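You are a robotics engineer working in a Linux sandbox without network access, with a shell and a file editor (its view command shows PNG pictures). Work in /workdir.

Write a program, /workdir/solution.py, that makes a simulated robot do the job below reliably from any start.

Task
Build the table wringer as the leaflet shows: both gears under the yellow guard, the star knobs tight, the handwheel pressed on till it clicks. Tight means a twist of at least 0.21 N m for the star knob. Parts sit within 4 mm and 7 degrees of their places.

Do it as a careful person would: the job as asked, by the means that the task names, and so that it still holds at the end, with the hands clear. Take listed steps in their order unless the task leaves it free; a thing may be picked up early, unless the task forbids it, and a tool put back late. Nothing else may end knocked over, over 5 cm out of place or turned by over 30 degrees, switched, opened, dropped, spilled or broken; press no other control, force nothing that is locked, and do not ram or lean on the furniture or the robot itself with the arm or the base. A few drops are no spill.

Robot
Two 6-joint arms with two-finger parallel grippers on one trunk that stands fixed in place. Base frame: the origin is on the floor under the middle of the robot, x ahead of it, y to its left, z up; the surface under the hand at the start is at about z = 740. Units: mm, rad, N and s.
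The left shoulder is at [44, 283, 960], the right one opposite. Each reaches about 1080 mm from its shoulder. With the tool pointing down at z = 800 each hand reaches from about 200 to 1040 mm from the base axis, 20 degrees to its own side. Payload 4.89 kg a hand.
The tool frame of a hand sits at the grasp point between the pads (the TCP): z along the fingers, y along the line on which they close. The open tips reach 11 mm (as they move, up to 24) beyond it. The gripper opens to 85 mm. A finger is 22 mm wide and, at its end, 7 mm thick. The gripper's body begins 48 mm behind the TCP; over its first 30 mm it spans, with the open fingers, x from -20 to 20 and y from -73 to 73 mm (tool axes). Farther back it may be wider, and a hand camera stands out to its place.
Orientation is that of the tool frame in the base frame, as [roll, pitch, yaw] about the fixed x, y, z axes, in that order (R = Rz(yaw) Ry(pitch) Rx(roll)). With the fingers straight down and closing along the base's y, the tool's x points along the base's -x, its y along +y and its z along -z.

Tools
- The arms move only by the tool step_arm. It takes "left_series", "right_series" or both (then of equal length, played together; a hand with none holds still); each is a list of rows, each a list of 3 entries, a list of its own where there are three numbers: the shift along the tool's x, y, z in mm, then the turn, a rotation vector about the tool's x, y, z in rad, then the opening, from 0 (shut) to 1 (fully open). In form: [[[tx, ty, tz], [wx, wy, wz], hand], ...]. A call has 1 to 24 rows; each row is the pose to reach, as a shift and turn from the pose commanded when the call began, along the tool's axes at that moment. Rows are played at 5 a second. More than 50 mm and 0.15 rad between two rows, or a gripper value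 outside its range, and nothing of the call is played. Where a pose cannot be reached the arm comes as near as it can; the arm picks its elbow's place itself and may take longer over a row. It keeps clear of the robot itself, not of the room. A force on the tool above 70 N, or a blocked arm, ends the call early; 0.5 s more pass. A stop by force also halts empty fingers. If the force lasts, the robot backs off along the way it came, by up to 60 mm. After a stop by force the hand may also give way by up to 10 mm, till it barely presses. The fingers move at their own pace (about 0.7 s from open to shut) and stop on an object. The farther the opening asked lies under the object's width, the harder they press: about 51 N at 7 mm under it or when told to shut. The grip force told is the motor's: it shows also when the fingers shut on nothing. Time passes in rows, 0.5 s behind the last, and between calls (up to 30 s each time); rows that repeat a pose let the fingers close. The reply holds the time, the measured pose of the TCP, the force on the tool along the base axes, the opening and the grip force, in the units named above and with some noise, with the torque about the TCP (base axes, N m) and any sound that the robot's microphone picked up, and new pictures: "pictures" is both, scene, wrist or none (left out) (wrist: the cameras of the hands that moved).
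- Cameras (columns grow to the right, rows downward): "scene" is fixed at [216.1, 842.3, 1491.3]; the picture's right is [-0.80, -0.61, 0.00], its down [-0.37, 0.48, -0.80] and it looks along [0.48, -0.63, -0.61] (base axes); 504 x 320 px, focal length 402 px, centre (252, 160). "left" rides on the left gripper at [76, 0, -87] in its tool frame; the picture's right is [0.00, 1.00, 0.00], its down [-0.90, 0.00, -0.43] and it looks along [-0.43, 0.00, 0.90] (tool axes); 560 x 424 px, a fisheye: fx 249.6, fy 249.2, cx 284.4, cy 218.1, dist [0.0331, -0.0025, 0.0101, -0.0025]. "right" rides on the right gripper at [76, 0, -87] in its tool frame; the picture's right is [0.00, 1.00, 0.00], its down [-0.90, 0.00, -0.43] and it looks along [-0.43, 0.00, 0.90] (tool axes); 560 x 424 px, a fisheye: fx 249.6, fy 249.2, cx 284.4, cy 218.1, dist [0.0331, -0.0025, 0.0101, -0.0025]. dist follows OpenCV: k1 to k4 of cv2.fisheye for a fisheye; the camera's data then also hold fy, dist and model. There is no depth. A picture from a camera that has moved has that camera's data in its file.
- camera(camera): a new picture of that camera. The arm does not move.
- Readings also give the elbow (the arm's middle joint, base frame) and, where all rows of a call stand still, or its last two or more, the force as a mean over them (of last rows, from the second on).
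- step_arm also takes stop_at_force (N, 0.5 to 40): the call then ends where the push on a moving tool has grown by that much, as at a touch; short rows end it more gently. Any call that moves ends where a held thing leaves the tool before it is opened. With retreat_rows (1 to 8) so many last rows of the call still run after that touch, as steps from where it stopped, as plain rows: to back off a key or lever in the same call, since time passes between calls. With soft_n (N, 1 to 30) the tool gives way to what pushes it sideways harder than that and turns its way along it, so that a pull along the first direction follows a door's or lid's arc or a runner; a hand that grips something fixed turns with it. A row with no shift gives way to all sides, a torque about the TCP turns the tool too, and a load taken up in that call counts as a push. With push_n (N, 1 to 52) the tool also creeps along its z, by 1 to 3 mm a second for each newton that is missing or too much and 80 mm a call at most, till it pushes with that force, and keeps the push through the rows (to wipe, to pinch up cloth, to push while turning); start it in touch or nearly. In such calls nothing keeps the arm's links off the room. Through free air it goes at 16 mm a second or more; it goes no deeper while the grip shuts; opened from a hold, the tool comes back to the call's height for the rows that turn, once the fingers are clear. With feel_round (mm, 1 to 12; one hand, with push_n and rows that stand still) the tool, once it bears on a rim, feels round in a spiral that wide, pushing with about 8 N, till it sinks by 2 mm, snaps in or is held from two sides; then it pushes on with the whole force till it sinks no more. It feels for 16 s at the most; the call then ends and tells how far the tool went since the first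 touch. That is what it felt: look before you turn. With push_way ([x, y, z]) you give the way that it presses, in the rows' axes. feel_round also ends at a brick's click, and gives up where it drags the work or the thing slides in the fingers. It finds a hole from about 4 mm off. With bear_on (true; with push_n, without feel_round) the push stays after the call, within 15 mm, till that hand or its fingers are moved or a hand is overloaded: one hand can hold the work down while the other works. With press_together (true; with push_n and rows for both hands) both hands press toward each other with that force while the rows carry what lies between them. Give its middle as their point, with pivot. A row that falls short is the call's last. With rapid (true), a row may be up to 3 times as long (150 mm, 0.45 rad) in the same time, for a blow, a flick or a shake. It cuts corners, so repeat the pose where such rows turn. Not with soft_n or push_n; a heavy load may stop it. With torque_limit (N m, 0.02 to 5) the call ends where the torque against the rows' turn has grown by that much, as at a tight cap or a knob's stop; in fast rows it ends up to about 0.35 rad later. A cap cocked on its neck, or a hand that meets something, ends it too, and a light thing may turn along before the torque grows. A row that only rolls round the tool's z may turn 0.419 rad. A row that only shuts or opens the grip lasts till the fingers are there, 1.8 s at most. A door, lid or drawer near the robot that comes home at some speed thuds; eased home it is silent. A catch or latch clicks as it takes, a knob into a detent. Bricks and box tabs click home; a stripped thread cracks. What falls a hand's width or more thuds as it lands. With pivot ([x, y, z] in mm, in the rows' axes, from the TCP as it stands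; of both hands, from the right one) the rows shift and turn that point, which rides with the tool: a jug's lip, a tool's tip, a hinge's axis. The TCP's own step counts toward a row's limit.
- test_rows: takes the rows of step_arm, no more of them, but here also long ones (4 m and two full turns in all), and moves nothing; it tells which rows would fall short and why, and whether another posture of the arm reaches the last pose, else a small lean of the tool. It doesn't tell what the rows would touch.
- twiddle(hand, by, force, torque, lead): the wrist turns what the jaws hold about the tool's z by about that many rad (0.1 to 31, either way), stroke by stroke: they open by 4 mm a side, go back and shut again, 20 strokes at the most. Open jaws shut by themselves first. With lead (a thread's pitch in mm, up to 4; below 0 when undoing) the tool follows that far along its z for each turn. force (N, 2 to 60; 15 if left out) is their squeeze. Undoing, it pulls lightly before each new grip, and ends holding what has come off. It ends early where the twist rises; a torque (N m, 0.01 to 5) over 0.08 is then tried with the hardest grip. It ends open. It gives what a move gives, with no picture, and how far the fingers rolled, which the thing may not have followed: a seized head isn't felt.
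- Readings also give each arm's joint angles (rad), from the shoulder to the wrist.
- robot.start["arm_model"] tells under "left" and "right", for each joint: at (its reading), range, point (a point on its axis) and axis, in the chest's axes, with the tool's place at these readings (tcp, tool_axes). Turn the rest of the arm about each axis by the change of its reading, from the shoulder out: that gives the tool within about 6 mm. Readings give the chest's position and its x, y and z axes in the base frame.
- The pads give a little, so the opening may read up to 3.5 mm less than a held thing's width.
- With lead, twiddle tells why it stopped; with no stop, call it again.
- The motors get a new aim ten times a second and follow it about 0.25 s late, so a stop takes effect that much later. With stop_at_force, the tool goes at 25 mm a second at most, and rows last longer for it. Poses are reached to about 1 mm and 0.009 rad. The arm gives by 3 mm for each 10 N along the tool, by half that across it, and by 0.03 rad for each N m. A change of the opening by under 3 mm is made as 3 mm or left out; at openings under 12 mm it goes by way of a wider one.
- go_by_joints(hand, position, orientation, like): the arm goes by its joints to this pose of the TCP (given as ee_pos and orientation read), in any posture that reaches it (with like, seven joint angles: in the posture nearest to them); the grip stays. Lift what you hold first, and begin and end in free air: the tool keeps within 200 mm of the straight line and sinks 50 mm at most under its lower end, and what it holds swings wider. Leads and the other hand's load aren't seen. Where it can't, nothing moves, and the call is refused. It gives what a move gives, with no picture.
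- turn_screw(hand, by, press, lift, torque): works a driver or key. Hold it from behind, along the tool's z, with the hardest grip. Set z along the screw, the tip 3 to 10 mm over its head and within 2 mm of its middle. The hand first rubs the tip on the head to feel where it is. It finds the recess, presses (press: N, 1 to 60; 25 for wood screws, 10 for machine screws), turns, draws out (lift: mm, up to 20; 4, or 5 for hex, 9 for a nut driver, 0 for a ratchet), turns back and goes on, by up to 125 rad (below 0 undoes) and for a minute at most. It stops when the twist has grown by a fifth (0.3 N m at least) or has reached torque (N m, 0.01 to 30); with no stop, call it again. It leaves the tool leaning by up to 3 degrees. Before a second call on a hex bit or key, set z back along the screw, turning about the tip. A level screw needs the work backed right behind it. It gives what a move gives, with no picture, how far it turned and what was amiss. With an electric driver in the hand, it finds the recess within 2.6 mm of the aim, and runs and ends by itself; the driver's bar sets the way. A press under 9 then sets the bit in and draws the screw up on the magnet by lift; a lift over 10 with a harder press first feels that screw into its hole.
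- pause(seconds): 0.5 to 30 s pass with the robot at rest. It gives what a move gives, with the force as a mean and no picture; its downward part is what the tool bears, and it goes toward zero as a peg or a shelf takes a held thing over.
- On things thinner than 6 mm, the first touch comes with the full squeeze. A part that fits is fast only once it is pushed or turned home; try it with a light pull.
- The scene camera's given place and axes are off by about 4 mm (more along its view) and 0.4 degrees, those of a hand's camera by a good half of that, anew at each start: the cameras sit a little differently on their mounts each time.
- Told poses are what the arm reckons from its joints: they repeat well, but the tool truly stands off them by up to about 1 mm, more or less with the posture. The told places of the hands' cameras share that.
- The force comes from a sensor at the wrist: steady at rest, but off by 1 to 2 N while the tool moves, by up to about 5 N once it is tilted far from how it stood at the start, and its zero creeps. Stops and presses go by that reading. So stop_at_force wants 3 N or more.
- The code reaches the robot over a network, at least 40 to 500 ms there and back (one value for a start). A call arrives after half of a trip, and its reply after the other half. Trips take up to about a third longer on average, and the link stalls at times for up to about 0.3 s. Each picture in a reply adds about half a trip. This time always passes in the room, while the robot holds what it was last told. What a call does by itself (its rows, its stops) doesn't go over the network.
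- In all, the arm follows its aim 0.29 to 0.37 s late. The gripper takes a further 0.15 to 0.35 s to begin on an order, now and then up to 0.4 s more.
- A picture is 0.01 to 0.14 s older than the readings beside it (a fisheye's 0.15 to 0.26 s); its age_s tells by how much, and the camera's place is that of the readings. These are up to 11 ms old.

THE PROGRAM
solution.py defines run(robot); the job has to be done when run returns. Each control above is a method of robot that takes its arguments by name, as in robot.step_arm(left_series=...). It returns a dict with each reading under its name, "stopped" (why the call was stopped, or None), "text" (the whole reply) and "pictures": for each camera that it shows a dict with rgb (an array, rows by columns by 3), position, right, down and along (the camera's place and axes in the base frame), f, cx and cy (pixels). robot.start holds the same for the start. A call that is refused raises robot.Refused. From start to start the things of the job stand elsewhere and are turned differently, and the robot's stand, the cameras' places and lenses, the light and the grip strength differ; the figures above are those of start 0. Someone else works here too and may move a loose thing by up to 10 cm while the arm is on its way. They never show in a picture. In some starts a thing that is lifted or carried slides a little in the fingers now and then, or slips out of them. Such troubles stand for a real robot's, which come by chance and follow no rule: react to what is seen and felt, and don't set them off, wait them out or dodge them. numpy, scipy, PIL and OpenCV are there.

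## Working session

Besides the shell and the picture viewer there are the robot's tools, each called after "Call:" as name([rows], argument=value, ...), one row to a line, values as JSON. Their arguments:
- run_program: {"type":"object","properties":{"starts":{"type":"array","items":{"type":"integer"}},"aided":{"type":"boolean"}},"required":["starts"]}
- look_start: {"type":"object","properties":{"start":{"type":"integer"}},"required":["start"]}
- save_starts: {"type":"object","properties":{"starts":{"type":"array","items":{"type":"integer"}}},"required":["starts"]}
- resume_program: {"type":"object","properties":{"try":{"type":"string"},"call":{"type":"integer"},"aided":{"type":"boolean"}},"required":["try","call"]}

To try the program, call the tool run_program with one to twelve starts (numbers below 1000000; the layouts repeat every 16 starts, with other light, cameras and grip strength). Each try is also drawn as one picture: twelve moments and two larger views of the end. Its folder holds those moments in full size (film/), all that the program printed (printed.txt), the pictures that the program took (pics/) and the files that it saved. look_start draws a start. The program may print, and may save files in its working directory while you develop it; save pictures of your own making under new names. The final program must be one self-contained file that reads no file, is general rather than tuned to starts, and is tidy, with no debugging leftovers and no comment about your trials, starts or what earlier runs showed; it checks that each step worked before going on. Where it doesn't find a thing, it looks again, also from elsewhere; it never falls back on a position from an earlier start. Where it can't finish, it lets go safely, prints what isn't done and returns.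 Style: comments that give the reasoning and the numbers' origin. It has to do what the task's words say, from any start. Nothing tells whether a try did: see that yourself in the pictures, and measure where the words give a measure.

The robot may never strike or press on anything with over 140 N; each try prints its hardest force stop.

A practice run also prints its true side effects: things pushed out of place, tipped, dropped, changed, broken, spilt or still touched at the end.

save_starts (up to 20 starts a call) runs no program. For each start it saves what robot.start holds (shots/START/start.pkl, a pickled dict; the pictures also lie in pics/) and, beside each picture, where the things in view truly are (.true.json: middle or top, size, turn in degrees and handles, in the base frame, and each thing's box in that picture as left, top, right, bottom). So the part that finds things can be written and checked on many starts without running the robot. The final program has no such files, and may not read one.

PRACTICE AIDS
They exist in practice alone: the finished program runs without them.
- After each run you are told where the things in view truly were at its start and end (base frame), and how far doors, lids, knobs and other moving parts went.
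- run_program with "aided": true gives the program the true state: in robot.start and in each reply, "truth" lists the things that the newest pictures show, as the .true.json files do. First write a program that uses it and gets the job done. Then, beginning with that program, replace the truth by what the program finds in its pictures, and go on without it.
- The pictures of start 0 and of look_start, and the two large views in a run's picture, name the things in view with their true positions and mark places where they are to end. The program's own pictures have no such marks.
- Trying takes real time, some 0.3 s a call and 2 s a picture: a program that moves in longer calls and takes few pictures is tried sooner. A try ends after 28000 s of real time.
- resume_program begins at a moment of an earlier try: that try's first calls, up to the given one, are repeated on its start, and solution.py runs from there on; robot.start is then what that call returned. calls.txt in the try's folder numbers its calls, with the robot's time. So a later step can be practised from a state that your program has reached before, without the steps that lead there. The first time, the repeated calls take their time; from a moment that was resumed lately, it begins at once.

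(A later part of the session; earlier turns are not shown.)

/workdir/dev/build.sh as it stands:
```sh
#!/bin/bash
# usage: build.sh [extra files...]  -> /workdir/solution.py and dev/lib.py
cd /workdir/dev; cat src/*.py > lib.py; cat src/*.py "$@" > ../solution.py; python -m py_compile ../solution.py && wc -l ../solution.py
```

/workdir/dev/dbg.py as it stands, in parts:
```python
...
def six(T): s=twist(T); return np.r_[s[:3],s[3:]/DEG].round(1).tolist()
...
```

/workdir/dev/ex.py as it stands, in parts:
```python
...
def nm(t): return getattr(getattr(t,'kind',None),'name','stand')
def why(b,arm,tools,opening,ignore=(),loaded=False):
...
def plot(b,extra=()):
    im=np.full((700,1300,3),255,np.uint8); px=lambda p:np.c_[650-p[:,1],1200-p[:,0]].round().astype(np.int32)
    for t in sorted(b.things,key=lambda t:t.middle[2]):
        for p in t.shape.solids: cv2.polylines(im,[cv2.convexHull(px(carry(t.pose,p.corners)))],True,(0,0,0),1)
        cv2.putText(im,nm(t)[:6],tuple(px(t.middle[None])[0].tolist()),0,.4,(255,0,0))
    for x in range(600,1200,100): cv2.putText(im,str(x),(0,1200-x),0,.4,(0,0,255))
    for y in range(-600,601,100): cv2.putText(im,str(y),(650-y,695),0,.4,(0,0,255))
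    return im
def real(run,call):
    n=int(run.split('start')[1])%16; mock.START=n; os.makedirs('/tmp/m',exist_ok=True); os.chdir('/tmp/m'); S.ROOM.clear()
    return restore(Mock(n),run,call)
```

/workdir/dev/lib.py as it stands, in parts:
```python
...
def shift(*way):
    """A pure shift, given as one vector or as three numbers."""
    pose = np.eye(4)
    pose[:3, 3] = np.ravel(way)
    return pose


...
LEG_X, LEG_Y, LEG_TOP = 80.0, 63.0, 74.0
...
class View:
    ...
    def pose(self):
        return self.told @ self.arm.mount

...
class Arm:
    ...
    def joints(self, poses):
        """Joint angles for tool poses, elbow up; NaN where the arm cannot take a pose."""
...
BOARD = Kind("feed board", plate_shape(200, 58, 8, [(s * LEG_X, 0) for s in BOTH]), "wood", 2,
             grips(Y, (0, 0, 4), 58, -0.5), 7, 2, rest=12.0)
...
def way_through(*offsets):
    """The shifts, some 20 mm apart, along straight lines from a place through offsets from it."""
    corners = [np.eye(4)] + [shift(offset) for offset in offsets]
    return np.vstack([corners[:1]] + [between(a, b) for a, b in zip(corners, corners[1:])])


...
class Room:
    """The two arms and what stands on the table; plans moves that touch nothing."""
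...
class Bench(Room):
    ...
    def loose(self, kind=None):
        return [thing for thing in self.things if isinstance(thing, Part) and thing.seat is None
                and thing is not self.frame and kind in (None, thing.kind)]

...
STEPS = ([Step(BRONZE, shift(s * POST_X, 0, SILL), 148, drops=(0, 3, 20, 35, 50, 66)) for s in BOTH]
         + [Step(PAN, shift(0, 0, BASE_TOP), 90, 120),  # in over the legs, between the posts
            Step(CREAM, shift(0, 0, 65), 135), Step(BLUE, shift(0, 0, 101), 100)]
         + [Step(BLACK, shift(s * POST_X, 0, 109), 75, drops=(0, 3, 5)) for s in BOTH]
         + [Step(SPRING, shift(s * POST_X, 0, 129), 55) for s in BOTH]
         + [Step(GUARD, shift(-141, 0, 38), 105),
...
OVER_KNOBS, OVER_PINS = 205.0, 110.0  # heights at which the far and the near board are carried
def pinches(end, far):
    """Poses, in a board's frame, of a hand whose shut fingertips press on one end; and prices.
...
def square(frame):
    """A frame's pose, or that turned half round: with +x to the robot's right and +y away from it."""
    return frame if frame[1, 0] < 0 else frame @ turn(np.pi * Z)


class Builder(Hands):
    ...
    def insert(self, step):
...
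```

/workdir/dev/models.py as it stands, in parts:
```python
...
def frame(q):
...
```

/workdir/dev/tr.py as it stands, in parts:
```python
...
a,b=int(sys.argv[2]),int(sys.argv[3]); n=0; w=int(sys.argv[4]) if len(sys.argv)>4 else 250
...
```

```bash
cd /workdir/dev; sed -n 290,540p src/85_build.py; cat dbg.py; cat x1.py
```

```text
            if running[-1] > np.median(running) + 0.13 or len(running) > 21:
                stroke(KNOB_WIDTH + 10, [0] * 3)
                zero = torque()
                stroke(0, [0])
                for angle in np.arange(1, 17) * 0.025:
                    stroke(0, [angle] * 3)
                    if torque() - zero >= TWIST:
                        return
                swing_back()
        raise Trouble("the star knob does not get tight")

    # ---- the feed boards

    def pinch_for(self, arm, spots, seat, far):
        """For poses of a board, the best way for an arm to pinch it there and at its seat, and the cost."""
        def cost(pose, hold, height):
            tools = np.vstack([way_through(height * Z), way_through(20 * (arm.sense * pose[:3, 0] + Z))]) @ pose @ hold
            if effort(arm, tools) == np.inf:
                return np.inf
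            return effort(arm, tools) + nearness(self.gaps(arm, arm.joints(tools), 0, self.loose(BOARD), alone=True))

        holds, prices = pinches(arm.sense, far)
        prices += [cost(seat, hold, (OVER_KNOBS if far else OVER_PINS) - LEG_TOP) for hold in holds]
        costs = np.array([[price + cost(spot, hold, 60) for hold, price in zip(holds, prices)] for spot in spots])
        return holds[costs.argmin(1)], costs.min(1)

    def lay_on_rest(self, seat, far):
        """Brings a board to the rollers' rest, now empty, where both hands get at its ends."""
        rest = square(self.rest.pose)
        for board in self.loose(BOARD):
            if norm(board.pose[:2, 3] - rest[:2, 3]) < 60:  # left there by an earlier try
                return board
        # A board lies firmly on two neighbouring ribs of each rail; these pairs are 32.5 mm apart.
        spots = np.array([rest @ shift(0, (a + b) / 2, 13.5) @ turn(np.arctan2(b - a, 138) * Z) @ shift(along * X)
                          for a, b in itertools.product((-32.5, 0, 32.5), repeat=2) for along in (-22, 0, 22)])
        prices = (norm(spots[:, :3, 3] - rest[:3, 3]) / 100
                  + sum(self.pinch_for(arm, spots, seat, far)[1] for arm in self.arms))
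        move = self.fetch(BOARD, (spots[:, None] @ BOARD.copies).reshape(-1, 4, 4), np.repeat(prices, 2), UP)
        self.set_down(move.arm, move.goal)
        return move.part

    def fit_board(self, far):
        seat = square(self.frame.pose) @ shift(0, LEG_Y if far else -LEG_Y, LEG_TOP)
        board = self.lay_on_rest(seat, far)
        board.pose = square(board.pose)
        holds = [self.pinch_for(arm, [board.pose], seat, far)[0][0] for arm in self.arms]
        seat, height = inv(self.frame.pose) @ seat, OVER_KNOBS if far else OVER_PINS
        for arm, hold in sorted(zip(self.arms, holds), key=lambda pair: pair[0].pose[2, 3]):
            arm.asked = 0
            self.travel(arm, board.pose @ shift(arm.sense * 20, 0, 20) @ hold)
        board.pose, found = fit(board.shape, board.pose, [arm.look() for arm in self.arms],
                                [3, 3, 1, 0.002, 0.002, 0.03], (8, 6, 4, 3, 2, 1.5), self.besides(board))
        if found < LIKELY:
            raise Trouble("the feed board is not where it was put")
        pair = Pair(self, board, holds)
        try:
            pair.close()
            pair.carry(self.frame.pose @ seat @ shift(0, 2 if far else -2, 32), height)
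            pair.thread(seat)
        except Trouble:
            pair.put_back(height)
            raise
        finally:
            pair.open()
        self.check_seat(board, seat, [arm.look() for arm in self.arms])
        for arm in self.arms:
            self.park(arm)

    # ---- the handwheel

    def hang_wheel(self):
        """Slides the wheel onto its shaft; turned by 50 degrees or so, the hand clears the post."""
        out = self.frame.pose[:3, 0]
        move = self.fetch(WHEEL, self.frame.pose @ WHEEL_SEATS, 0, way_through(45 * out))
        place = inv(self.frame.pose) @ move.goal
        for arm in self.arms:
            arm.clicks = 0
        self.enter(move.arm, place, 28 * out, 17 * out, slack=4)
        self.let_go(move.arm)
        self.check_seat(move.part, place, [move.arm.look()])

    def touch(self, arm, point, end):
        """Brings an arm's shut fingertips, along the frame's x, against a point at one end of it."""
        out, shut = end * self.frame.pose[:3, 0], Grip(np.eye(4), 0, 0, False, 0)
        cost, tool = self.access(arm, None, shut, shift(12 * out) @ self.frame.pose @ poke(point, end), 0,
                                 way_through(30 * out))
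        if tool is None:
            raise Trouble("the hands cannot get at both ends of the frame")
        arm.asked = 0
        self.travel(arm, shift(30 * out) @ tool)
        arm.line(tool)
        if arm.line(shift(-18 * out) @ tool, 4, stop_at_force=5):
            arm.line(shift(30 * out) @ tool)
            raise Trouble("the fingertips did not meet the wringer")

    def press_wheel(self):
        """One hand backs the frame, which would slide at about 40 N; the other presses on the hub."""
        out = self.frame.pose[:3, 0]
        backing, pressing = self.arms if out[1] < 0 else self.arms[::-1]
        if any(arm.clicks for arm in self.arms):
            return
        self.park(backing)
        self.touch(pressing, carry(WHEEL_SEAT, 6.7 * X), 1)
        try:
            self.touch(backing, (-157.5, 0, 32), -1)
            for force in (16, 23, 30, 37, 44, 51):
                pressing.push(-out, force)
                if pressing.clicks:
                    return
            raise Trouble("the handwheel does not click")
        finally:
            for arm, end in (pressing, 1), (backing, -1):
                arm.line(shift(40 * end * out) @ arm.pose)

    # ---- all of it

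    def attempt(self, job):
        """Does one step.  After a mishap it frees the hands, looks over the table and tries again."""
        for number in range(5):
            try:
                if number:
                    self.free_hands()
                    if self.area:
                        self.recheck()
                job()
                return True
            except (Trouble, self.robot.Refused) as trouble:
                print("Trouble:", trouble)
        return False

    def jobs(self):
        return ([("finding the parts", self.survey), ("placing the frame", self.bring_frame)]
                + [(step.kind.name, functools.partial(self.insert, step)) for step in STEPS]
                + [(step.kind.name, functools.partial(self.fit_knob, step)) for step in KNOB_STEPS]
                + [("far feed board", functools.partial(self.fit_board, True)),
                   ("near feed board", functools.partial(self.fit_board, False)),
                   ("handwheel", self.hang_wheel), ("pressing the handwheel on", self.press_wheel)])


class Pair:
    """Both hands, with a board between their shut fingertips."""

    def __init__(self, bench, board, holds):
        self.bench, self.arms, self.board = bench, bench.arms, board
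        self.start, self.holds = board.pose, holds
        self.in_hands = [inv(hold) for hold in holds]
        self.holes = [arm.sense * LEG_X * X for arm in self.arms]

    def points(self):
        """Where the board's two holes are, each by the reckoning of the arm next to it."""
        return np.array([carry(arm.pose @ in_hand, hole)
                         for arm, in_hand, hole in zip(self.arms, self.in_hands, self.holes)])

    def pressing(self):
        left, right = self.points()
        return norm(right - left) > 2 * LEG_X - 10 and all(
            arm.sense * arm.force @ unit(right - left) > 3 for arm in self.arms)

    def press(self, ways):
        self.bench.both(ways, 0, press_together=True, push_n=18)

    def close(self):
        self.bench.both([between(arm.pose, self.start @ shift(arm.sense * 6 * X) @ hold, count=3)
                         for arm, hold in zip(self.arms, self.holds)], 0)
        for _ in range(2):  # a call closes the hands by some 7 mm each
            self.press([[arm.pose] * 2 for arm in self.arms])
        if not self.pressing():
            raise Trouble("the hands did not meet the feed board")
        excess = norm(np.subtract(*self.points())) - 2 * LEG_X  # of the fingertips' model over the truth
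        self.in_hands = [in_hand @ shift(-arm.sense * excess / 2 * X) for arm, in_hand in zip(self.arms, self.in_hands)]

    def move(self, targets, step=12.0):
        """Takes the two holes to two points, with the hands moving as one body."""
        now = self.points()
        start = shift(now.mean(0))
        end = shift(targets.mean(0)) @ turn(np.cross(unit(now[1] - now[0]), unit(targets[1] - targets[0])))
        count = len(between(start, end, step, 0.04))
        way = np.array([start @ untwist(twist(inv(start) @ end) * share)  # eased, or one hand runs ahead
                        for share in np.sin(np.arange(1, count + 1) / count * np.pi / 2) ** 2])
        self.press([np.vstack([way, [end]]) @ inv(start) @ arm.pose for arm in self.arms])
        self.board.pose = self.arms[0].pose @ self.in_hands[0]
        if not self.pressing():
            raise Trouble("the feed board fell from between the hands")

    def carry(self, goal, height):
        """Up to a height over the table, across, and down to a pose."""
        targets = carry(goal, np.array(self.holes))
        for points in self.points(), targets:
            self.move(np.c_[points[:, :2], [TABLE + height] * 2])
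            self.sight()
        self.move(targets)

    def sight(self):
        """Measures, for each hand, how the board lies before it; gives the pictures."""
        views, others = [arm.look() for arm in self.arms], self.bench.besides(self.board)
        for i, (arm, view) in enumerate(zip(self.arms, views)):
            guess = arm.pose @ self.in_hands[i]
            pose, found = fit(self.board.shape, guess, [view], [1.5, 1.5, 1.5, 0.05, 0.02, 0.02],
                              (6, 4, 3, 2, 1.5), others, axes=guess @ shift(arm.sense * 90, 0, 4))
            if found >= PRESENT:
                self.in_hands[i], self.board.pose = inv(arm.pose) @ pose, pose
        return views

    def thread(self, seat):
        """Lowers the board over the pins of its two legs."""
        for nudge in (0, 0), (0, 1.5), (0, -1.5), (1.5, 0), (-1.5, 0):
            pins = []
            for view, hole in zip(self.sight(), self.holes):
                self.bench.sight_frame([view])
                pins.append(carry(self.bench.frame.pose @ seat, hole + [*nudge, 0]))
            pins = np.array(pins)
            self.move(pins + 16 * Z)
            self.move(pins + 14 * Z)  # the pins stand 11 mm high
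            before = [arm.force[2] for arm in self.arms]
            self.move(pins + 7 * Z, 3)
            if all(arm.force[2] - zero < 4 for arm, zero in zip(self.arms, before)):
                self.move(pins - Z, 3)
                return
            self.move(pins + 32 * Z)
        raise Trouble("the feed board does not go over its pins")

    def put_back(self, height):
        if self.pressing():
            self.carry(self.start, height)
        self.board.pose = self.start

    def open(self):
        left, right = self.points()
        self.bench.both([between(arm.pose, shift(18 * (arm.sense * unit(right - left) + Z)) @ arm.pose, count=3)
                         for arm in self.arms], 0)


def run(robot):
    builder = Builder(robot)
    jobs = builder.jobs()
    while jobs and builder.attempt(jobs[0][1]):
        print("Done:", jobs.pop(0)[0])
    builder.attempt(builder.free_hands)
    if jobs:
        print("Not done:", ", ".join(name for name, _ in jobs))

# ======================= development hooks (not part of the final program)
import pickle,sys,time,traceback
NAMES={'black pressure block':BLACK,'drip pan':PAN,'star knob':KNOB,'red spring':SPRING,'yellow gear guard':GUARD,'blue roller':BLUE,'bronze bearing block':BRONZE,'top bar':BAR,'feed board':BOARD,'cream roller':CREAM,'wringer frame':FRAME}
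KINDS={k.name:k for k in list(NAMES.values())+[WHEEL]}
np.set_printoptions(precision=2,suppress=True,linewidth=200)
def from_truth(t):
    k=NAMES[t['name']]; yaw=t['yaw']*DEG-(np.pi/2 if 'roller' in t['name'] else 0)
    P=on_table(*t['centre'][:2],yaw,k.rest); return Part(k,P@shift(-k.shape.middle*[1,1,0]))
def six(T): s=twist(T); return np.r_[s[:3],s[3:]/DEG].round(1).tolist()
ROOM=[]; TR=[None]
def log(*a):
    if TR[0] is None: TR[0]=open('trace.txt','w')
    print(*a,file=TR[0],flush=True)
class Logged:
    def __init__(s,r): s.r=r; s.start=r.start; s.n=0; s.t=0; s.Refused=r.Refused; s.truth=r.start.get('truth')
    def __getattr__(s,k):
        f=getattr(s.r,k)
        def g(**a):
            s.n+=1; o=f(**a); s.t=o.get('t',s.t); s.truth=o.get('truth',s.truth)
            if k=='camera': return o
            sides=[x for x in('left','right') if x+'_series' in a or a.get('hand')==x]
            opt=' '.join(f'{x[0]}{len(v)}' if 'series' in x else f'{x}={v}' for x,v in a.items() if x!='push_way')
            fr=sys._getframe(1); names=[]
            while fr and len(names)<2:
                if fr.f_code.co_name not in('play_together','play','line','both','press','w'): names.append(fr.f_code.co_name)
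                fr=fr.f_back
            extra={x:v for x,v in o.items() if not x.startswith(('left_','right_','left joint','right joint','chest','pictures','truth','text','stopped','taken')) and x!='t'}
            log(f"  {s.n} t={s.t} {'<'.join(names)} {opt} "+' '.join(f"p={o[x+'_ee_pos']} f={o[x+'_contact_force']} o={o[x+'_opening']} g={o[x+'_gripper_force']}"+(f" m={o[x+'_moment']}" if 'tighten' in names else '') for x in sides)+(f" STOP={str(o.get('stopped'))[:150]}" if o.get('stopped') else '')+(f' EXTRA={extra}' if extra else ''))
            return o
        return g
VIEWLOG=[]
_look=Arm.look
def look(arm):
    v=_look(arm); v.call=arm.robot.n
    VIEWLOG.append(dict(call=v.call,truth=arm.robot.truth,side=arm.side,tool=v.tool,opening=v.opening,mount=arm.mount,load=arm.load.kind.name if arm.load else None,in_hand=arm.in_hand,things=[(t.kind.name,t.pose) for t in ROOM[0].things if isinstance(t,Part)] if ROOM else []))
    pickle.dump(VIEWLOG,open('views.pkl','wb')); return v
Arm.look=look
_fit=fit
def fit(shape,pose,views,*a,**k):
    P,f=_fit(shape,pose,views,*a,**k); who=sys._getframe(1).f_code.co_name
    if who not in('<genexpr>','best_fit') and ROOM:
        log(f" FIT {who} {[x.name for x in KINDS.values() if x.shape is shape][0]} {[v.call for v in views]} {f:.2f} d={six(inv(pose)@P)}")
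    return P,f
def wrap(cls,name,after):
    f=getattr(cls,name)
    def w(s,*a,**k):
        r=f(s,*a,**k); after(s,r,*a); return r
    setattr(cls,name,w)
def _move(s,m,*a):
    if m: T=m.goal@inv(m.part.pose@turn(m.grip.skew*Z))@m.part.pose@m.tool; log(f" MOVE {m.part.kind.name} {m.arm.side} cost {m.cost:.1f} from {six(m.part.pose)} to {six(m.goal)} leans {np.degrees(np.arccos(-(m.part.pose@m.tool)[2,2])):.0f} {np.degrees(np.arccos(-T[2,2])):.0f} skew {m.grip.skew/DEG:.0f}")
_take=Hands.take
def take(s,m): _move(s,m); return _take(s,m)
Hands.take=take
wrap(Bench,'find',lambda s,r,k,v:log(f' FOUND {k.name} {six(r)} views {len(v)}'))
wrap(Builder,'station',lambda s,r,*a:log(f' STATION {six(s.frame.pose)} -> {six(r[0])} clear {[p.kind.name for p in r[1]]}'))
wrap(Builder,'slide_in',lambda s,r,arm,place,*a:log(f' SLIDE {arm.load.kind.name} {r} {six(inv(s.frame.pose@place)@arm.load.pose)}'))
def _seat(s,r,part,*a):
    for t in s.robot.truth or []:
        if NAMES.get(t['name'],WHEEL if t['name']=='red handwheel' else None) is part.kind and norm(t['centre']-part.middle)<60: log(f" TRUTH {t['name']} {carry(inv(s.frame.pose),np.array(t['centre']))-carry(part.seat,part.shape.middle)} tilt {t['tilt']}")
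wrap(Builder,'check_seat',_seat)
class _P(pickle.Pickler):
    def persistent_id(s,o):
        if isinstance(o,type) and globals().get(o.__name__) is o: return 'c'+o.__name__
        if isinstance(o,Kind): return 'k'+o.name
        if isinstance(o,Logged): return 'robot'
        for k in KINDS.values():
            if o is k.shape: return 's'+k.name
def checkpoint(room):
    with open(f'state{room.robot.n}.pkl','wb') as f: _P(f).dump(room)
def restore(robot,run,n):
    robot=Logged(robot); robot.n=n
    class U(pickle.Unpickler):
        def persistent_load(s,i): return robot if i=='robot' else globals()[i[1:]] if i[0]=='c' else KINDS[i[1:]] if i[0]=='k' else KINDS[i[1:]].shape
    room=U(open(f'/workdir/runs/{run}/state{n}.pkl','rb')).load(); ROOM.append(room); return room
_init=Trouble.__init__
def _tinit(s,*a): _init(s,*a); log('TROUBLE',*a)
Trouble.__init__=_tinit
RESUME=None; LAST=99
def run(robot):
    if RESUME: b=restore(robot,*RESUME)
    else: b=Builder(Logged(robot)); b.done=0; ROOM.append(b)
    jobs=b.jobs(); t0=time.process_time()
    while b.done<min(LAST,len(jobs)):
        log('JOB',b.done,jobs[b.done][0],'call',b.robot.n,'t',b.robot.t,'cpu',round(time.process_time()-t0)); checkpoint(b)
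        if not b.attempt(jobs[b.done][1]): print('Not done:',jobs[b.done][0],'call',b.robot.n); break
        b.done+=1
    b.attempt(b.free_hands); print('jobs done',b.done,'of',len(jobs))
RESUME=('028_start2',410)
```

```bash
cd /workdir/dev; cat sm.sh mm.sh ed.py; ./sm.sh 030; ./sm.sh 028; cat ex.py; cat tr.py
```

```text
#!/bin/bash
# short summary of runs: sm.sh 030
for r in /workdir/runs/$1*; do echo == $(basename $r); python - $r <<'PY'
import sys,re
out=[];last=0
for l in open(sys.argv[1]+'/trace.txt'):
    m=re.match(r'  (\d+) t=',l)
    if m: last=int(m[1])
    if l.startswith('JOB'): m=re.match(r'JOB (\d+) (.*) call (\d+) t (\S+)',l); out.append(f'\n J{m[1]} {m[2][:6]} c{m[3]}' if out and out[-1].startswith(' !') else f' J{m[1]} {m[2][:6]} c{m[3]}')
    elif l.startswith('TROUBLE'): out.append(f' !{last} '+l[8:70].strip())
    elif l.startswith(' TRUTH'):
        v=[float(x) for x in re.search(r'\[(.*)\]',l)[1].split()]; t=int(l.split()[-1])
        d=sum(x*x for x in v)**.5
        if d>2.8 or 4<t<85: out.append(f' <{l[7:].strip()}>')
    elif l.startswith(' SLIDE') and 'False' in l: out.append(' (noslide)')
print(''.join(out))
PY
done
#!/bin/bash
cd /workdir/dev; A=(); B=(); i=0; for n in "$@"; do if (( i++ % 2 )); then B+=($n); else A+=($n); fi; done
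(OMP_NUM_THREADS=1 python mock.py ${A[@]} > /tmp/ma.txt 2>&1 &  OMP_NUM_THREADS=1 python mock.py ${B[@]} > /tmp/mb.txt 2>&1; wait); cat /tmp/ma.txt /tmp/mb.txt | grep -v -e Done -e 'jobs done 19' -e RuntimeW -e 'if m: T' | sed 's/, 740.0, -\?0.0, -\?0.0//g'
def sub(p,a,b):
    p='/workdir/dev/'+p; s=open(p).read(); assert s.count(a)>=1,(p,a); open(p,'w').write(s.replace(a,b))
def cut(p,a,b,new):
    p='/workdir/dev/'+p; s=open(p).read(); i=s.index(a); j=s.index(b,i); open(p,'w').write(s[:i]+new+s[j:])
BASE,SHAPES,HAND,VIEW,ARM,PARTS,SEARCH,ROOM,BENCH,HANDS,BUILD=['src/'+n+'.py' for n in '10_base 20_shapes 30_hand 40_view 50_arm 60_parts 65_search 70_room 75_bench 80_handling 85_build'.split()]
== 030_start33
 J0 findin c0 J1 placin c41 J2 bronze c53 !61 the fingers missed the bronze block
 J3 bronze c86 J4 drip p c101 J5 cream  c131 J6 blue r c151 J7 black  c165 <black pressure block [ 0.25 -0.56  1.91] tilt 5> J8 black  c193 J9 spring c208 <red spring [-0.81 -1.09  1.38] tilt 6> J10 spring c224 J11 guard c238 J12 top ba c254 J13 star k c269 J14 star k c330 J15 far fe c402 !401 no grip brings a feed board to its place !411 no grip brings a feed board to its place !421 no grip brings a feed board to its place !431 no grip brings a feed board to its place !441 no grip brings a feed board to its place
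== 030_start35
 J0 findin c0 J1 placin c42 J2 bronze c54 J3 bronze c69 J4 drip p c83 J5 cream  c114 J6 blue r c129 J7 black  c144 J8 black  c160 J9 spring c175 J10 spring c191 J11 guard c208 J12 top ba c223 J13 star k c237 J14 star k c301 J15 far fe c362 J16 near f c402 J17 handwh c440 J18 pressi c454
== 030_start36
 J0 findin c0 J1 placin c41 J2 bronze c53 J3 bronze c68 J4 drip p c82 J5 cream  c100 (noslide) J6 blue r c133 J7 black  c147 J8 black  c163 J9 spring c177 J10 spring c193 J11 guard c210 J12 top ba c227 J13 star k c242 J14 star k c306 J15 far fe c366 J16 near f c407 J17 handwh c445 J18 pressi c459
== 030_start37
 J0 findin c0 J1 placin c45 J2 bronze c121 J3 bronze c137 J4 drip p c153 !161 the drip pan slipped out of the hand !177 no grip brings a drip pan to its place !187 no grip brings a drip pan to its place !197 no grip brings a drip pan to its place !207 no grip brings a drip pan to its place
== 030_start38
 J0 findin c0 J1 placin c41 J2 bronze c65 J3 bronze c81 J4 drip p c98 J5 cream  c115 J6 blue r c135 J7 black  c149 J8 black  c165 J9 spring c180 J10 spring c196 J11 guard c213 J12 top ba c228 J13 star k c244 !251 the star knob does not sit in the hand as it should
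 J14 star k c332 <star knob [-2.54  2.91 -0.32] tilt 0> J15 far fe c390 J16 near f c431 J17 handwh c470 !477 the handwheel slipped out of the hand <red handwheel [ 0.59  2.54 -2.36] tilt 93> J18 pressi c507
== 030_start39
 J0 findin c0 J1 placin c46 J2 bronze c58 J3 bronze c73 J4 drip p c87 J5 cream  c104 J6 blue r c120 J7 black  c141 J8 black  c157 J9 spring c174 !182 the spring slipped out of the hand
 J10 spring c213 (noslide) (noslide) (noslide) !245 the spring does not go in
 J11 guard c276 J12 top ba c306 J13 star k c322 J14 star k c383 J15 far fe c460 J16 near f c500 J17 handwh c538 J18 pressi c554
== 030_start40
 J0 findin c0 J1 placin c40 J2 bronze c64 J3 bronze c79 J4 drip p c107 !127 no free way for the left arm !151 no free way for the left arm !175 no free way for the left arm !199 no free way for the left arm !223 no free way for the left arm
== 030_start41
 J0 findin c0 J1 placin c40 J2 bronze c64 J3 bronze c79 J4 drip p c107 J5 cream  c126 J6 blue r c141 J7 black  c157 J8 black  c171 J9 spring c187 J10 spring c202 J11 guard c219 J12 top ba c235 J13 star k c250 J14 star k c307 J15 far fe c392 J16 near f c430 J17 handwh c469 J18 pressi c483
== 028_start0
 J0 findin c0 J1 placin c46 J2 bronze c58 J3 bronze c73 J4 drip p c88 J5 cream  c103 J6 blue r c118 J7 black  c132 J8 black  c147 J9 spring c162 J10 spring c177 J11 guard c193 J12 top ba c207 !221 the top bar slipped out of the hand !250 no top bar was found !278 no grip brings a top bar to its place !288 no grip brings a top bar to its place !298 no grip brings a top bar to its place
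== 028_start13
 J0 findin c0 J1 placin c63 J2 bronze c75 J3 bronze c90 J4 drip p c118 <drip pan [-2.46 -0.5   3.25] tilt 2> J5 cream  c134 J6 blue r c149 J7 black  c164 J8 black  c180 J9 spring c194 J10 spring c209 J11 guard c225 J12 top ba c241 J13 star k c256 !280 the hand was stopped at the star knob: stopped in row 8 (left !291 no grip brings a star knob to its place !301 no grip brings a star knob to its place !311 no grip brings a star knob to its place !321 no grip brings a star knob to its place
== 028_start2
 J0 findin c0 J1 placin c45 J2 bronze c57 !65 the fingers missed the bronze block
 J3 bronze c94 J4 drip p c108 <drip pan [5.26 0.02 3.2 ] tilt 2> J5 cream  c125 J6 blue r c140 !147 the blue roller slipped out of the hand
 J7 black  c176 J8 black  c192 J9 spring c207 !214 the spring slipped out of the hand
 J10 spring c240 J11 guard c255 J12 top ba c271 J13 star k c287 J14 star k c345 J15 far fe c410 !435 the feed board fell from between the hands !446 no grip brings a feed board to its place !456 no grip brings a feed board to its place !466 no grip brings a feed board to its place !476 no grip brings a feed board to its place
== 028_start5
 J0 findin c0 !31 no frame was found !63 no frame was found !95 no frame was found !127 no frame was found !159 no frame was found
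# helpers to look into the mock's last checkpoint of a layout
import mock,sys,os,glob
from mock import *
import re
def load(n,job=-1):
    mock.START=n; path=f'/tmp/m{n}/state%s.pkl'%re.findall(r'JOB .* call (\d+)',open(f'/tmp/m{n}/trace.txt').read())[job]
    os.makedirs('/tmp/m',exist_ok=True); os.chdir('/tmp/m'); S.ROOM.clear()
    robot=Logged(Mock(n))
    class U(pickle.Unpickler):
        def persistent_load(s,i): return robot if i=='robot' else getattr(S,i[1:]) if i[0]=='c' else KINDS[i[1:]] if i[0]=='k' else KINDS[i[1:]].shape
    b=U(open(path,'rb')).load(); S.ROOM.append(b); return b
def nm(t): return getattr(getattr(t,'kind',None),'name','stand')
def why(b,arm,tools,opening,ignore=(),loaded=False):
    J=arm.joints(np.reshape(tools,(-1,4,4)))
    if np.isnan(J).any(): return 'unreachable'
    B=arm.balls(J,opening,loaded); H=hand_balls(round(opening)); out=[]
    for t in b.things+['table']:
        if t in ignore or t is arm.load: continue
        g=(B[...,2]-B[...,3]-TABLE+2) if t=='table' else t.gaps(B); g=g+3*(B[...,3]<6.5); i=np.unravel_index(g.argmin(),g.shape)
        out.append((float(round(g.min(),1)),t if t=='table' else nm(t),H[i[1]].round().tolist() if i[1]<len(H) else f'link{i[1]-len(H)}'))
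    return sorted(out)[:2],'elbow %.2f'%J[:,2].min()
def plot(b,extra=()):
    im=np.full((700,1300,3),255,np.uint8); px=lambda p:np.c_[650-p[:,1],1200-p[:,0]].round().astype(np.int32)
    for t in sorted(b.things,key=lambda t:t.middle[2]):
        for p in t.shape.solids: cv2.polylines(im,[cv2.convexHull(px(carry(t.pose,p.corners)))],True,(0,0,0),1)
        cv2.putText(im,nm(t)[:6],tuple(px(t.middle[None])[0].tolist()),0,.4,(255,0,0))
    for x in range(600,1200,100): cv2.putText(im,str(x),(0,1200-x),0,.4,(0,0,255))
    for y in range(-600,601,100): cv2.putText(im,str(y),(650-y,695),0,.4,(0,0,255))
    return im
def real(run,call):
    n=int(run.split('start')[1])%16; mock.START=n; os.makedirs('/tmp/m',exist_ok=True); os.chdir('/tmp/m'); S.ROOM.clear()
    return restore(Mock(n),run,call)
# tr.py run first last : the calls in a range, compactly
import sys,re
a,b=int(sys.argv[2]),int(sys.argv[3]); n=0; w=int(sys.argv[4]) if len(sys.argv)>4 else 250
for l in open(f'/workdir/runs/{sys.argv[1]}/trace.txt'):
    m=re.match(r'  (\d+) t=',l)
    if m: n=int(m[1])
    if a<=n<=b:
        l=l.strip().replace(', ',' ').replace('press_together=True push_n=','PT').replace('stop_at_force=','sf').replace('STOP=stopped in ','STOP ').replace('the force on the tool changed by as much as was asked','force').replace(' the commanded pose','')
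        l=re.sub(r'; now lies.*?( EXTRA|$)',r'\1',l); l=re.sub(r' g=\S+','',l) if len(sys.argv)<6 else l
        print(l[:w])
```

```bash
cd /workdir/dev; cat mock.py vw.py; ls /workdir/runs | tail -20; du -sh /workdir/runs; df -h /workdir | tail -1
```

```text
# kinematic stand-in for the robot with perfect sight: tests the planning only
import sys,pickle,os; sys.path.insert(0,'/workdir')
import solution as S, numpy as np
from solution import *
from scipy.spatial.transform import Rotation
from lay import things
WH={}
class Mock:
    Refused=ZeroDivisionError
    def __init__(s,start): s.start=pickle.load(open(f'/workdir/shots/{start}/start.pkl','rb')); s.start['truth']=[]; s.t=0
    def step_arm(s,**k):
        o=dict(stopped=None,text='')
        for a in S.ROOM[0].arms:
            rows=k.get(a.side+'_series'); P=a.pose
            if rows:
                assert len(rows)<=24; last=a.pose; n=len(rows)
                for r in rows:
                    P=a.pose@untwist(np.r_[r[0],r[1]]); d=twist(inv(last)@P); last=P
                    m=3 if k.get("rapid") else 1; assert norm(d[:3])<=50*m and norm(d[3:])<=.15*m,d
                    if np.isnan(a.joints(P)).any(): log('UNREACHABLE',a.side,six(P))
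                    elif 'press_together' in k or sys._getframe(3).f_code.co_name=='both':
                        g=S.ROOM[0].gaps(a,a.joints(P)[None],a.asked,S.ROOM[0].loose(BOARD)+[S.ROOM[0].frame]*(not S.ROOM[0].done>2),alone=True)[0]
                        if g<4: log('GAP',a.side,round(g,1),six(P))
            op=a.asked
            fr=sys._getframe(1)
            while fr:
                if fr.f_code.co_name in('take','_take') and 'grip' in fr.f_locals: a.width=fr.f_locals['grip'].width
                if fr.f_code.co_name=='bring_frame' and 'holds' in fr.f_locals: a.width=13
                if fr.f_code.co_name=='touch' and k.get('stop_at_force'): o['stopped']='touch'
                if fr.f_code.co_name=='press_wheel' and k.get('push_n',0)>25: o['heard']='snap'
                fr=fr.f_back
            if a.asked==0 and S.ROOM[0].done>2: a.width=0
            if op<getattr(a,"width",0): op=a.width
            o.update({a.side+'_ee_pos':P[:3,3].round(1).tolist(),a.side+'_orientation':Rotation.from_matrix(P[:3,:3]).as_euler('xyz').tolist(),a.side+'_contact_force':[0,0,0],a.side+'_moment':[0,0,0],a.side+'_opening':op,a.side+'_gripper_force':50})
        s.t+=.2*n+1; o['t']=round(s.t,1)
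        return o
class V: call=0
Arm.look=lambda a:V()
S.fit=lambda shape,pose,*a,**k:(pose,.8)
Pair.pressing=lambda s:True
def tighten(s,arm,axis):
    for a in np.linspace(0,STROKE,7):
        if np.isnan(arm.joints(about(axis,turn(-a*Z))@arm.pose)).any(): log('UNREACHABLE stroke')
Builder.tighten=tighten
def survey(s):
    s.things=[from_truth(t) for t in things(START) if t['name'] in NAMES]; s.frame=[t for t in s.things if t.kind is FRAME][0]
    s.things.append(Part(WHEEL,pickle.load(open('/workdir/dev/wheels.pkl','rb'))[START]))
    s.rest=stand(ROLLER_REST,s.loose(BLUE)+s.loose(CREAM)); s.things+=[s.rest,stand(BOARD_REST,s.loose(BOARD)),stand(WHEEL_REST,s.loose(WHEEL))]
    p=np.vstack([t.balls[:,:2] for t in s.things]); s.area=p.min(0),np.minimum(p.max(0),[1060,np.inf])
Builder.survey=survey
def attempt(s,job):
    try: job(); return True
    except Trouble as t: print('   TROUBLE',t); return False
Builder.attempt=attempt
if __name__=='__main__':
    import time
    for START in map(int,sys.argv[1:]):
        os.makedirs(f'/tmp/m{START}',exist_ok=True); os.chdir(f'/tmp/m{START}'); S.ROOM.clear(); S.TR[0]=None; t0=time.time(); S.run(Mock(START))
        L=open('trace.txt').read().splitlines(); import re
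        print(START,*[l for l in L if 'STATION' in l],f'{time.time()-t0:.0f}s t={S.ROOM[0].robot.t}')
        print('    ',' '.join(f"{m[1].replace('star ','').replace('feed ','')[:4]}:{m[2][0]}{m[3]}/{m[4]}"+(f"d{float(m[0].split('to [')[1].split(',')[2])-776:.0f}" if 'bronze' in m[1] else '') for m in (re.search(r'MOVE (.*) (left|right) cost (\S+) .* leans \d+ (\d+).*',l) for l in L) if m))
        for l in [l for l in L if l.startswith(('UNREACH','GAP'))][:4]: print('    ',l)
        sys.stdout.flush()
# offline access to logged views of a run:  V=views('012_start13'); draw(V[i],[(shape,pose)])
import sys,pickle,glob,json; sys.path.insert(0,'/workdir')
from solution import *
from PIL import Image
class FakeArm: pass
def views(run):
    L=pickle.load(open(f'/workdir/runs/{run}/views.pkl','rb'))
    fs=[f for f in sorted(glob.glob(f'/workdir/runs/{run}/pics/*.png'),key=lambda f:int(f.split('/')[-1].split('_')[0])) if 'scene' not in f][-len(L):]
    out=[]
    for l,f in zip(L,fs):
        j=json.load(open(f[:-3]+'json')); j['rgb']=np.array(Image.open(f).convert('RGB'))
        a=FakeArm(); a.pose=l['tool']; a.opening=l['opening']; a.mount=l['mount']; a.side=l['side']
        v=View(j,a); v.log=l; v.call=l['call']; v.file=f; out.append(v)
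    return out
def draw(v,items=(),z=2,rot=True,g=.8):
    a=cv2.resize((255*(v.rgb/255.)**g).astype(np.uint8),None,fx=z,fy=z,interpolation=cv2.INTER_CUBIC)
    for sh,P in items:
        s=sh.outline(carry(inv(P),v.eye)); px=(v.pixels(carry(P,sh.points[s]))+.5)*z-.5
        for p in px.round().astype(int):
            if 0<=p[0]<a.shape[1] and 0<=p[1]<a.shape[0]: a[p[1],p[0]]=(255,0,255)
    return a[::-1,::-1] if rot else a
def grid(ims,n):
    h=max(i.shape[0] for i in ims); w=max(i.shape[1] for i in ims)
    W=np.zeros((h*((len(ims)+n-1)//n),w*n,3),np.uint8)
    for k,i in enumerate(ims): W[h*(k//n):h*(k//n)+i.shape[0],w*(k%n):w*(k%n)+i.shape[1]]=i if i.ndim==3 else i[...,None]
    return W
def save(a,n='a'): Image.fromarray(np.ascontiguousarray(a)).save(f'/workdir/view/{n}.png')
if __name__=='__main__':
    V=views(sys.argv[1]); cs=[int(c) for c in sys.argv[2].split(',')] if len(sys.argv)>2 else [v.call for v in V]
    print([v.call for v in V]); z=float(sys.argv[3]) if len(sys.argv)>3 else 1
    ims=[]
    for v in V:
        if v.call in cs:
            a=draw(v,[(KINDS[n].shape,P) for n,P in v.log['things']] if len(sys.argv)>4 else [],z).copy(); cv2.putText(a,str(v.call),(5,20),0,.7,(255,255,0),2); ims.append(a)
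    save(grid(ims,int(3.4/z)))
024_start31
025_start0
025_start13
025_start2
025_start5
026_start2
027_start2
028_start0
028_start13
028_start2
028_start5
029_start2
030_start33
030_start35
030_start36
030_start37
030_start38
030_start39
030_start40
030_start41
1005M	/workdir/runs
/dev/vda        252G  2.7G   79G   4% /
```

```bash
cd /workdir/dev; ./build.sh dbg.py; cat > t.py <<'E'
from ex import *
b=real('030_start33',402)
print(six(b.frame.pose),six(b.rest.pose))
seat = square(b.frame.pose) @ shift(0, LEG_Y, LEG_TOP)
for arm in b.arms:
    holds,pr=pinches(arm.sense,True)
    for h,(out,back) in zip(holds,itertools.product([56,50,42,35],[0,7,12,17])):
        tools=np.vstack([way_through((OVER_KNOBS-LEG_TOP)*Z), way_through(20*(arm.sense*seat[:3,0]+Z))])@seat@h
        print(arm.side,out,back,why(b,arm,tools,0,b.loose(BOARD)), arm.joints(tools)[[0,7],2])
b=real('030_start33',41)
print(six(b.frame.pose)); 
for t in b.things: print(nm(t),six(t.pose))
cv2.imwrite('/workdir/view/a.png',plot(b))
E
python t.py; grep STATION /workdir/runs/030*/trace.txt
```

```text
1997 ../solution.py
[927.3, 72.4, 740.1, -0.0, 0.0, -88.9] [764.3, 14.5, 740.0, 0.0, 0.0, -85.1]
left 56 0 unreachable [nan nan]
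left 56 7 unreachable [0.34  nan]
left 56 12 ([(10.2, 'star knob', [6.0, -25.0, -25.0, 8.0]), (13.7, 'frame', [5.0, -6.0, 18.0, 6.0])], 'elbow 0.37') [0.48 0.37]
left 56 17 ([(7.2, 'star knob', [6.0, -25.0, -25.0, 8.0]), (11.5, 'top bar', [6.0, -48.0, -54.0, 8.0])], 'elbow 0.52') [0.59 0.52]
left 50 0 unreachable [nan nan]
left 50 7 unreachable [0.36  nan]
left 50 12 ([(5.5, 'star knob', [6.0, -48.0, -54.0, 8.0]), (11.7, 'top bar', [6.0, -55.0, -63.0, 8.0])], 'elbow 0.38') [0.52 0.38]
left 50 17 ([(1.8, 'star knob', [6.0, -40.0, -44.0, 8.0]), (4.6, 'top bar', [6.0, -55.0, -63.0, 8.0])], 'elbow 0.54') [0.63 0.54]
left 42 0 unreachable [nan nan]
left 42 7 unreachable [0.36  nan]
left 42 12 ([(-2.9, 'star knob', [6.0, -55.0, -63.0, 8.0]), (10.7, 'top bar', [6.0, -48.0, -54.0, 8.0])], 'elbow 0.37') [0.54 0.37]
left 42 17 ([(-7.5, 'star knob', [6.0, -55.0, -63.0, 8.0]), (3.2, 'top bar', [6.0, -55.0, -63.0, 8.0])], 'elbow 0.55') [0.67 0.55]
left 35 0 unreachable [nan nan]
left 35 7 unreachable [0.34  nan]
left 35 12 ([(-1.4, 'star knob', [6.0, -55.0, -63.0, 8.0]), (10.3, 'top bar', [6.0, -48.0, -54.0, 8.0])], 'elbow 0.33') [0.54 0.33]
left 35 17 ([(-7.1, 'star knob', [6.0, -48.0, -54.0, 8.0]), (3.0, 'top bar', [6.0, -48.0, -54.0, 8.0])], 'elbow 0.54') [0.68 0.54]
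right 56 0 unreachable [nan nan]
right 56 7 unreachable [nan nan]
right 56 12 unreachable [nan nan]
right 56 17 unreachable [0.13  nan]
right 50 0 unreachable [nan nan]
right 50 7 unreachable [nan nan]
right 50 12 unreachable [nan nan]
right 50 17 unreachable [0.24  nan]
right 42 0 unreachable [nan nan]
right 42 7 unreachable [nan nan]
right 42 12 unreachable [nan nan]
right 42 17 unreachable [0.28  nan]
right 35 0 unreachable [nan nan]
right 35 7 unreachable [nan nan]
right 35 12 unreachable [nan nan]
right 35 17 unreachable [0.28  nan]
[948.0, 71.8, 740.0, -0.0, 0.0, -84.2]
frame [948.0, 71.8, 740.0, -0.0, 0.0, -84.2]
blue roller [732.3, 11.6, 765.5, -0.0, -0.0, -85.1]
cream roller [796.2, 17.5, 765.5, -0.0, -0.0, -85.1]
stand [764.3, 14.5, 740.0, 0.0, 0.0, -85.1]
feed board [1023.6, -293.0, 752.0, 0.0, -0.0, 144.9]
feed board [972.7, -366.9, 752.0, -0.0, -0.0, 144.8]
stand [998.1, -330.0, 740.0, 0.0, 0.0, 144.9]
handwheel [795.4, -248.4, 793.0, 0.0, 0.0, -76.1]
stand [795.4, -248.4, 740.0, 0.0, 0.0, -76.1]
top bar [956.3, 475.2, 740.0, 0.0, -0.0, 6.2]
guard [781.5, 209.3, 740.0, -0.0, -0.0, 114.4]
spring [801.1, 285.6, 740.0, -0.0, -0.0, 29.1]
spring [883.8, 275.1, 740.0, -0.0, -0.0, -5.0]
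bronze block [682.7, 223.8, 740.0, 0.0, 0.0, 85.6]
bronze block [859.0, 615.5, 740.0, 0.0, 0.0, 127.1]
black block [738.1, -425.1, 740.0, 0.0, -0.0, 90.0]
black block [869.9, -147.8, 740.0, 0.0, 0.0, 15.0]
star knob [778.6, 481.4, 740.0, -0.0, 0.0, 4.9]
star knob [737.6, 307.7, 740.0, 0.0, 0.0, 16.6]
drip pan [909.5, 350.8, 740.0, -0.0, 0.0, -2.3]
/workdir/runs/030_start33/trace.txt: STATION [948.0, 71.8, 740.0, -0.0, 0.0, -84.2] -> [920.0, 75.0, 740.0, 0.0, 0.0, -90.0] clear []
/workdir/runs/030_start35/trace.txt: STATION [917.8, -9.1, 740.0, -0.0, 0.0, -107.1] -> [850.0, 0.0, 740.0, 0.0, 0.0, -90.0] clear []
/workdir/runs/030_start36/trace.txt: STATION [891.8, 15.7, 740.0, -0.0, 0.0, -99.3] -> [860.0, 50.0, 740.0, 0.0, 0.0, -90.0] clear []
/workdir/runs/030_start37/trace.txt: STATION [986.2, -81.9, 740.0, -0.0, 0.0, -99.4] -> [900.0, 100.0, 740.0, 0.0, 0.0, -90.0] clear ['spring', 'spring', 'bronze block', 'black block', 'drip pan']
/workdir/runs/030_start38/trace.txt: STATION [931.0, -10.7, 740.0, -0.0, -0.0, -77.0] -> [860.0, 75.0, 740.0, 0.0, 0.0, -90.0] clear ['guard']
/workdir/runs/030_start39/trace.txt: STATION [867.7, -41.2, 740.0, 0.0, 0.0, 86.4] -> [860.0, 25.0, 740.0, 0.0, 0.0, 90.0] clear []
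/workdir/runs/030_start40/trace.txt: STATION [962.0, -139.6, 740.0, 0.0, 0.0, -85.5] -> [910.0, 25.0, 740.0, 0.0, 0.0, -85.5] clear ['star knob']
/workdir/runs/030_start41/trace.txt: STATION [854.1, -122.9, 740.0, -0.0, -0.0, -94.4] -> [840.0, -50.0, 740.0, 0.0, 0.0, -90.0] clear ['bronze block']
```

View /workdir/view/a.png

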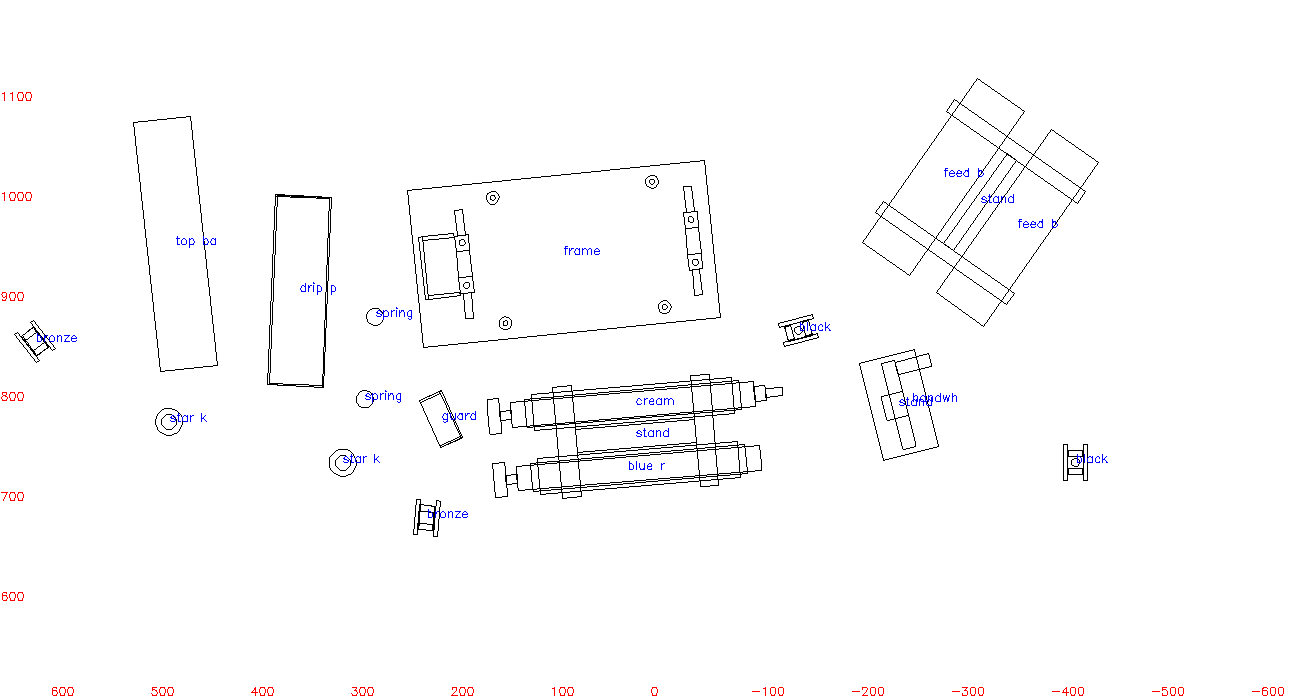

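```bash
cd /workdir/dev; python tr.py 030_start40 107 128 170 | grep -v FIT | cut -c1-200; cat > t.py <<'E'
from ex import *
b=real('030_start40',107)
mock.START=8
step=STEPS[2]
import types
_r=Room.route
def route(s,arm,goal):
    r=_r(s,arm,goal)
    if r is None:
        print('no route',six(arm.pose),six(goal)); print(why(s,arm,arm.pose,arm.opening,loaded=True),why(s,arm,goal,arm.opening,loaded=True))
        print(arm.joints(arm.pose),arm.joints(goal))
        for back in (60,120): print(back,why(s,arm,goal@shift(-back*Z),arm.opening,loaded=True),why(s,arm,arm.pose@shift(-back*Z),arm.opening,loaded=True))
        cv2.imwrite('/workdir/view/a.png',plot(s))
    return r
Room.route=route
try: b.insert(step)
except Trouble as e: print(e)
E
python t.py
```

```text
108 t=259.8 travel<park r15 p=[521.2 -501.0 1041.1] f=[0.4 -0.2 0.0] o=36.4
109 t=263.9 travel<take l15 p=[955.4 263.4 829.9] f=[0.3 -0.3 0.5] o=67.2
111 t=265.8 take<take l3 p=[961.6 268.7 789.2] f=[0.0 -0.2 0.8] o=67.5
112 t=267.6 take<take l2 sf10 p=[965.3 267.6 764.4] f=[-0.3 -0.3 0.5] o=67.2
113 t=269.2 grip<take l1 p=[965.5 267.4 764.7] f=[-0.1 -0.2 0.3] o=56.0
114 t=270.5 take<take l2 p=[965.6 267.8 804.2] f=[-0.3 -0.3 -1.0] o=56.0
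115 t=271.7 travel<set_down l1 p=[944.0 265.6 805.1] f=[0.3 -0.2 -1.2] o=56.0
117 t=273.8 lower<set_down l2 p=[942.1 264.6 779.7] f=[0.4 -0.3 -0.6] o=56.0
118 t=275.5 lower<set_down l4 sf5 p=[942.7 264.0 764.8] f=[0.5 -0.2 0.2] o=56.0
119 t=277.0 grip<let_go l1 p=[942.6 263.7 763.8] f=[0.1 -0.8 0.1] o=68.0
120 t=278.8 let_go<set_down l4 p=[931.7 261.2 827.8] f=[-0.1 -0.3 0.6] o=68.3
MOVE drip pan left cost 3.5 from [948.0 266.4 740.0 0.0 0.0 15.0] to [906.4 23.4 754.1 0.0 0.0 -87.9] leans 20 20 skew 0
121 t=284.6 travel<take l20 p=[938.5 263.2 826.3] f=[0.3 -1.1 0.1] o=68.0
122 t=287.1 travel<take l8 p=[941.1 264.6 826.0] f=[0.1 -1.6 0.0] o=68.0
124 t=288.8 take<take l2 p=[950.2 266.2 789.6] f=[0.0 -1.7 0.0] o=68.3
125 t=290.7 take<take l2 sf10 p=[959.1 269.1 765.4] f=[0.2 -1.9 0.2] o=68.0
126 t=292.4 grip<take l1 p=[958.9 269.3 765.5] f=[-0.5 -1.4 1.5] o=56.0
127 t=293.9 take<take l3 p=[959.4 269.0 805.4] f=[0.4 -1.6 -1.1] o=56.0
TROUBLE no free way for the left arm
128 t=295.8 travel<free_hands l1 p=[958.9 268.4 805.5] f=[0.1 -1.5 -1.3] o=56.0
no route [961.0, 270.5, 805.5, -173.3, -22.8, -30.5] [787.0, 4.7, 869.6, 118.6, -114.4, 20.9]
([(11.8, 'guard', 'link2'), (26.8, 'frame', [-7.0, 44.0, -28.0, 7.0])], 'elbow 0.91') ([(25.0, 'frame', [12.0, -18.0, -67.0, 7.0]), (53.0, 'cream roller', 'link28')], 'elbow 1.10')
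[ 0.04  1.08  0.91  2.32  1.67 -2.85] [0.26 0.86 1.1  2.07 1.24 1.89]
60 ([(25.2, 'frame', 'link10'), (109.4, 'cream roller', 'link28')], 'elbow 1.08') ([(4.2, 'guard', 'link2'), (25.2, 'frame', [7.0, 44.0, -28.0, 7.0])], 'elbow 0.98')
120 ([(38.9, 'frame', 'link26'), (165.8, 'cream roller', 'link28')], 'elbow 1.04') ([(25.8, 'frame', [-6.0, 53.0, -30.0, 8.0]), (57.2, 'guard', 'link5')], 'elbow 1.02')
no free way for the left arm
```

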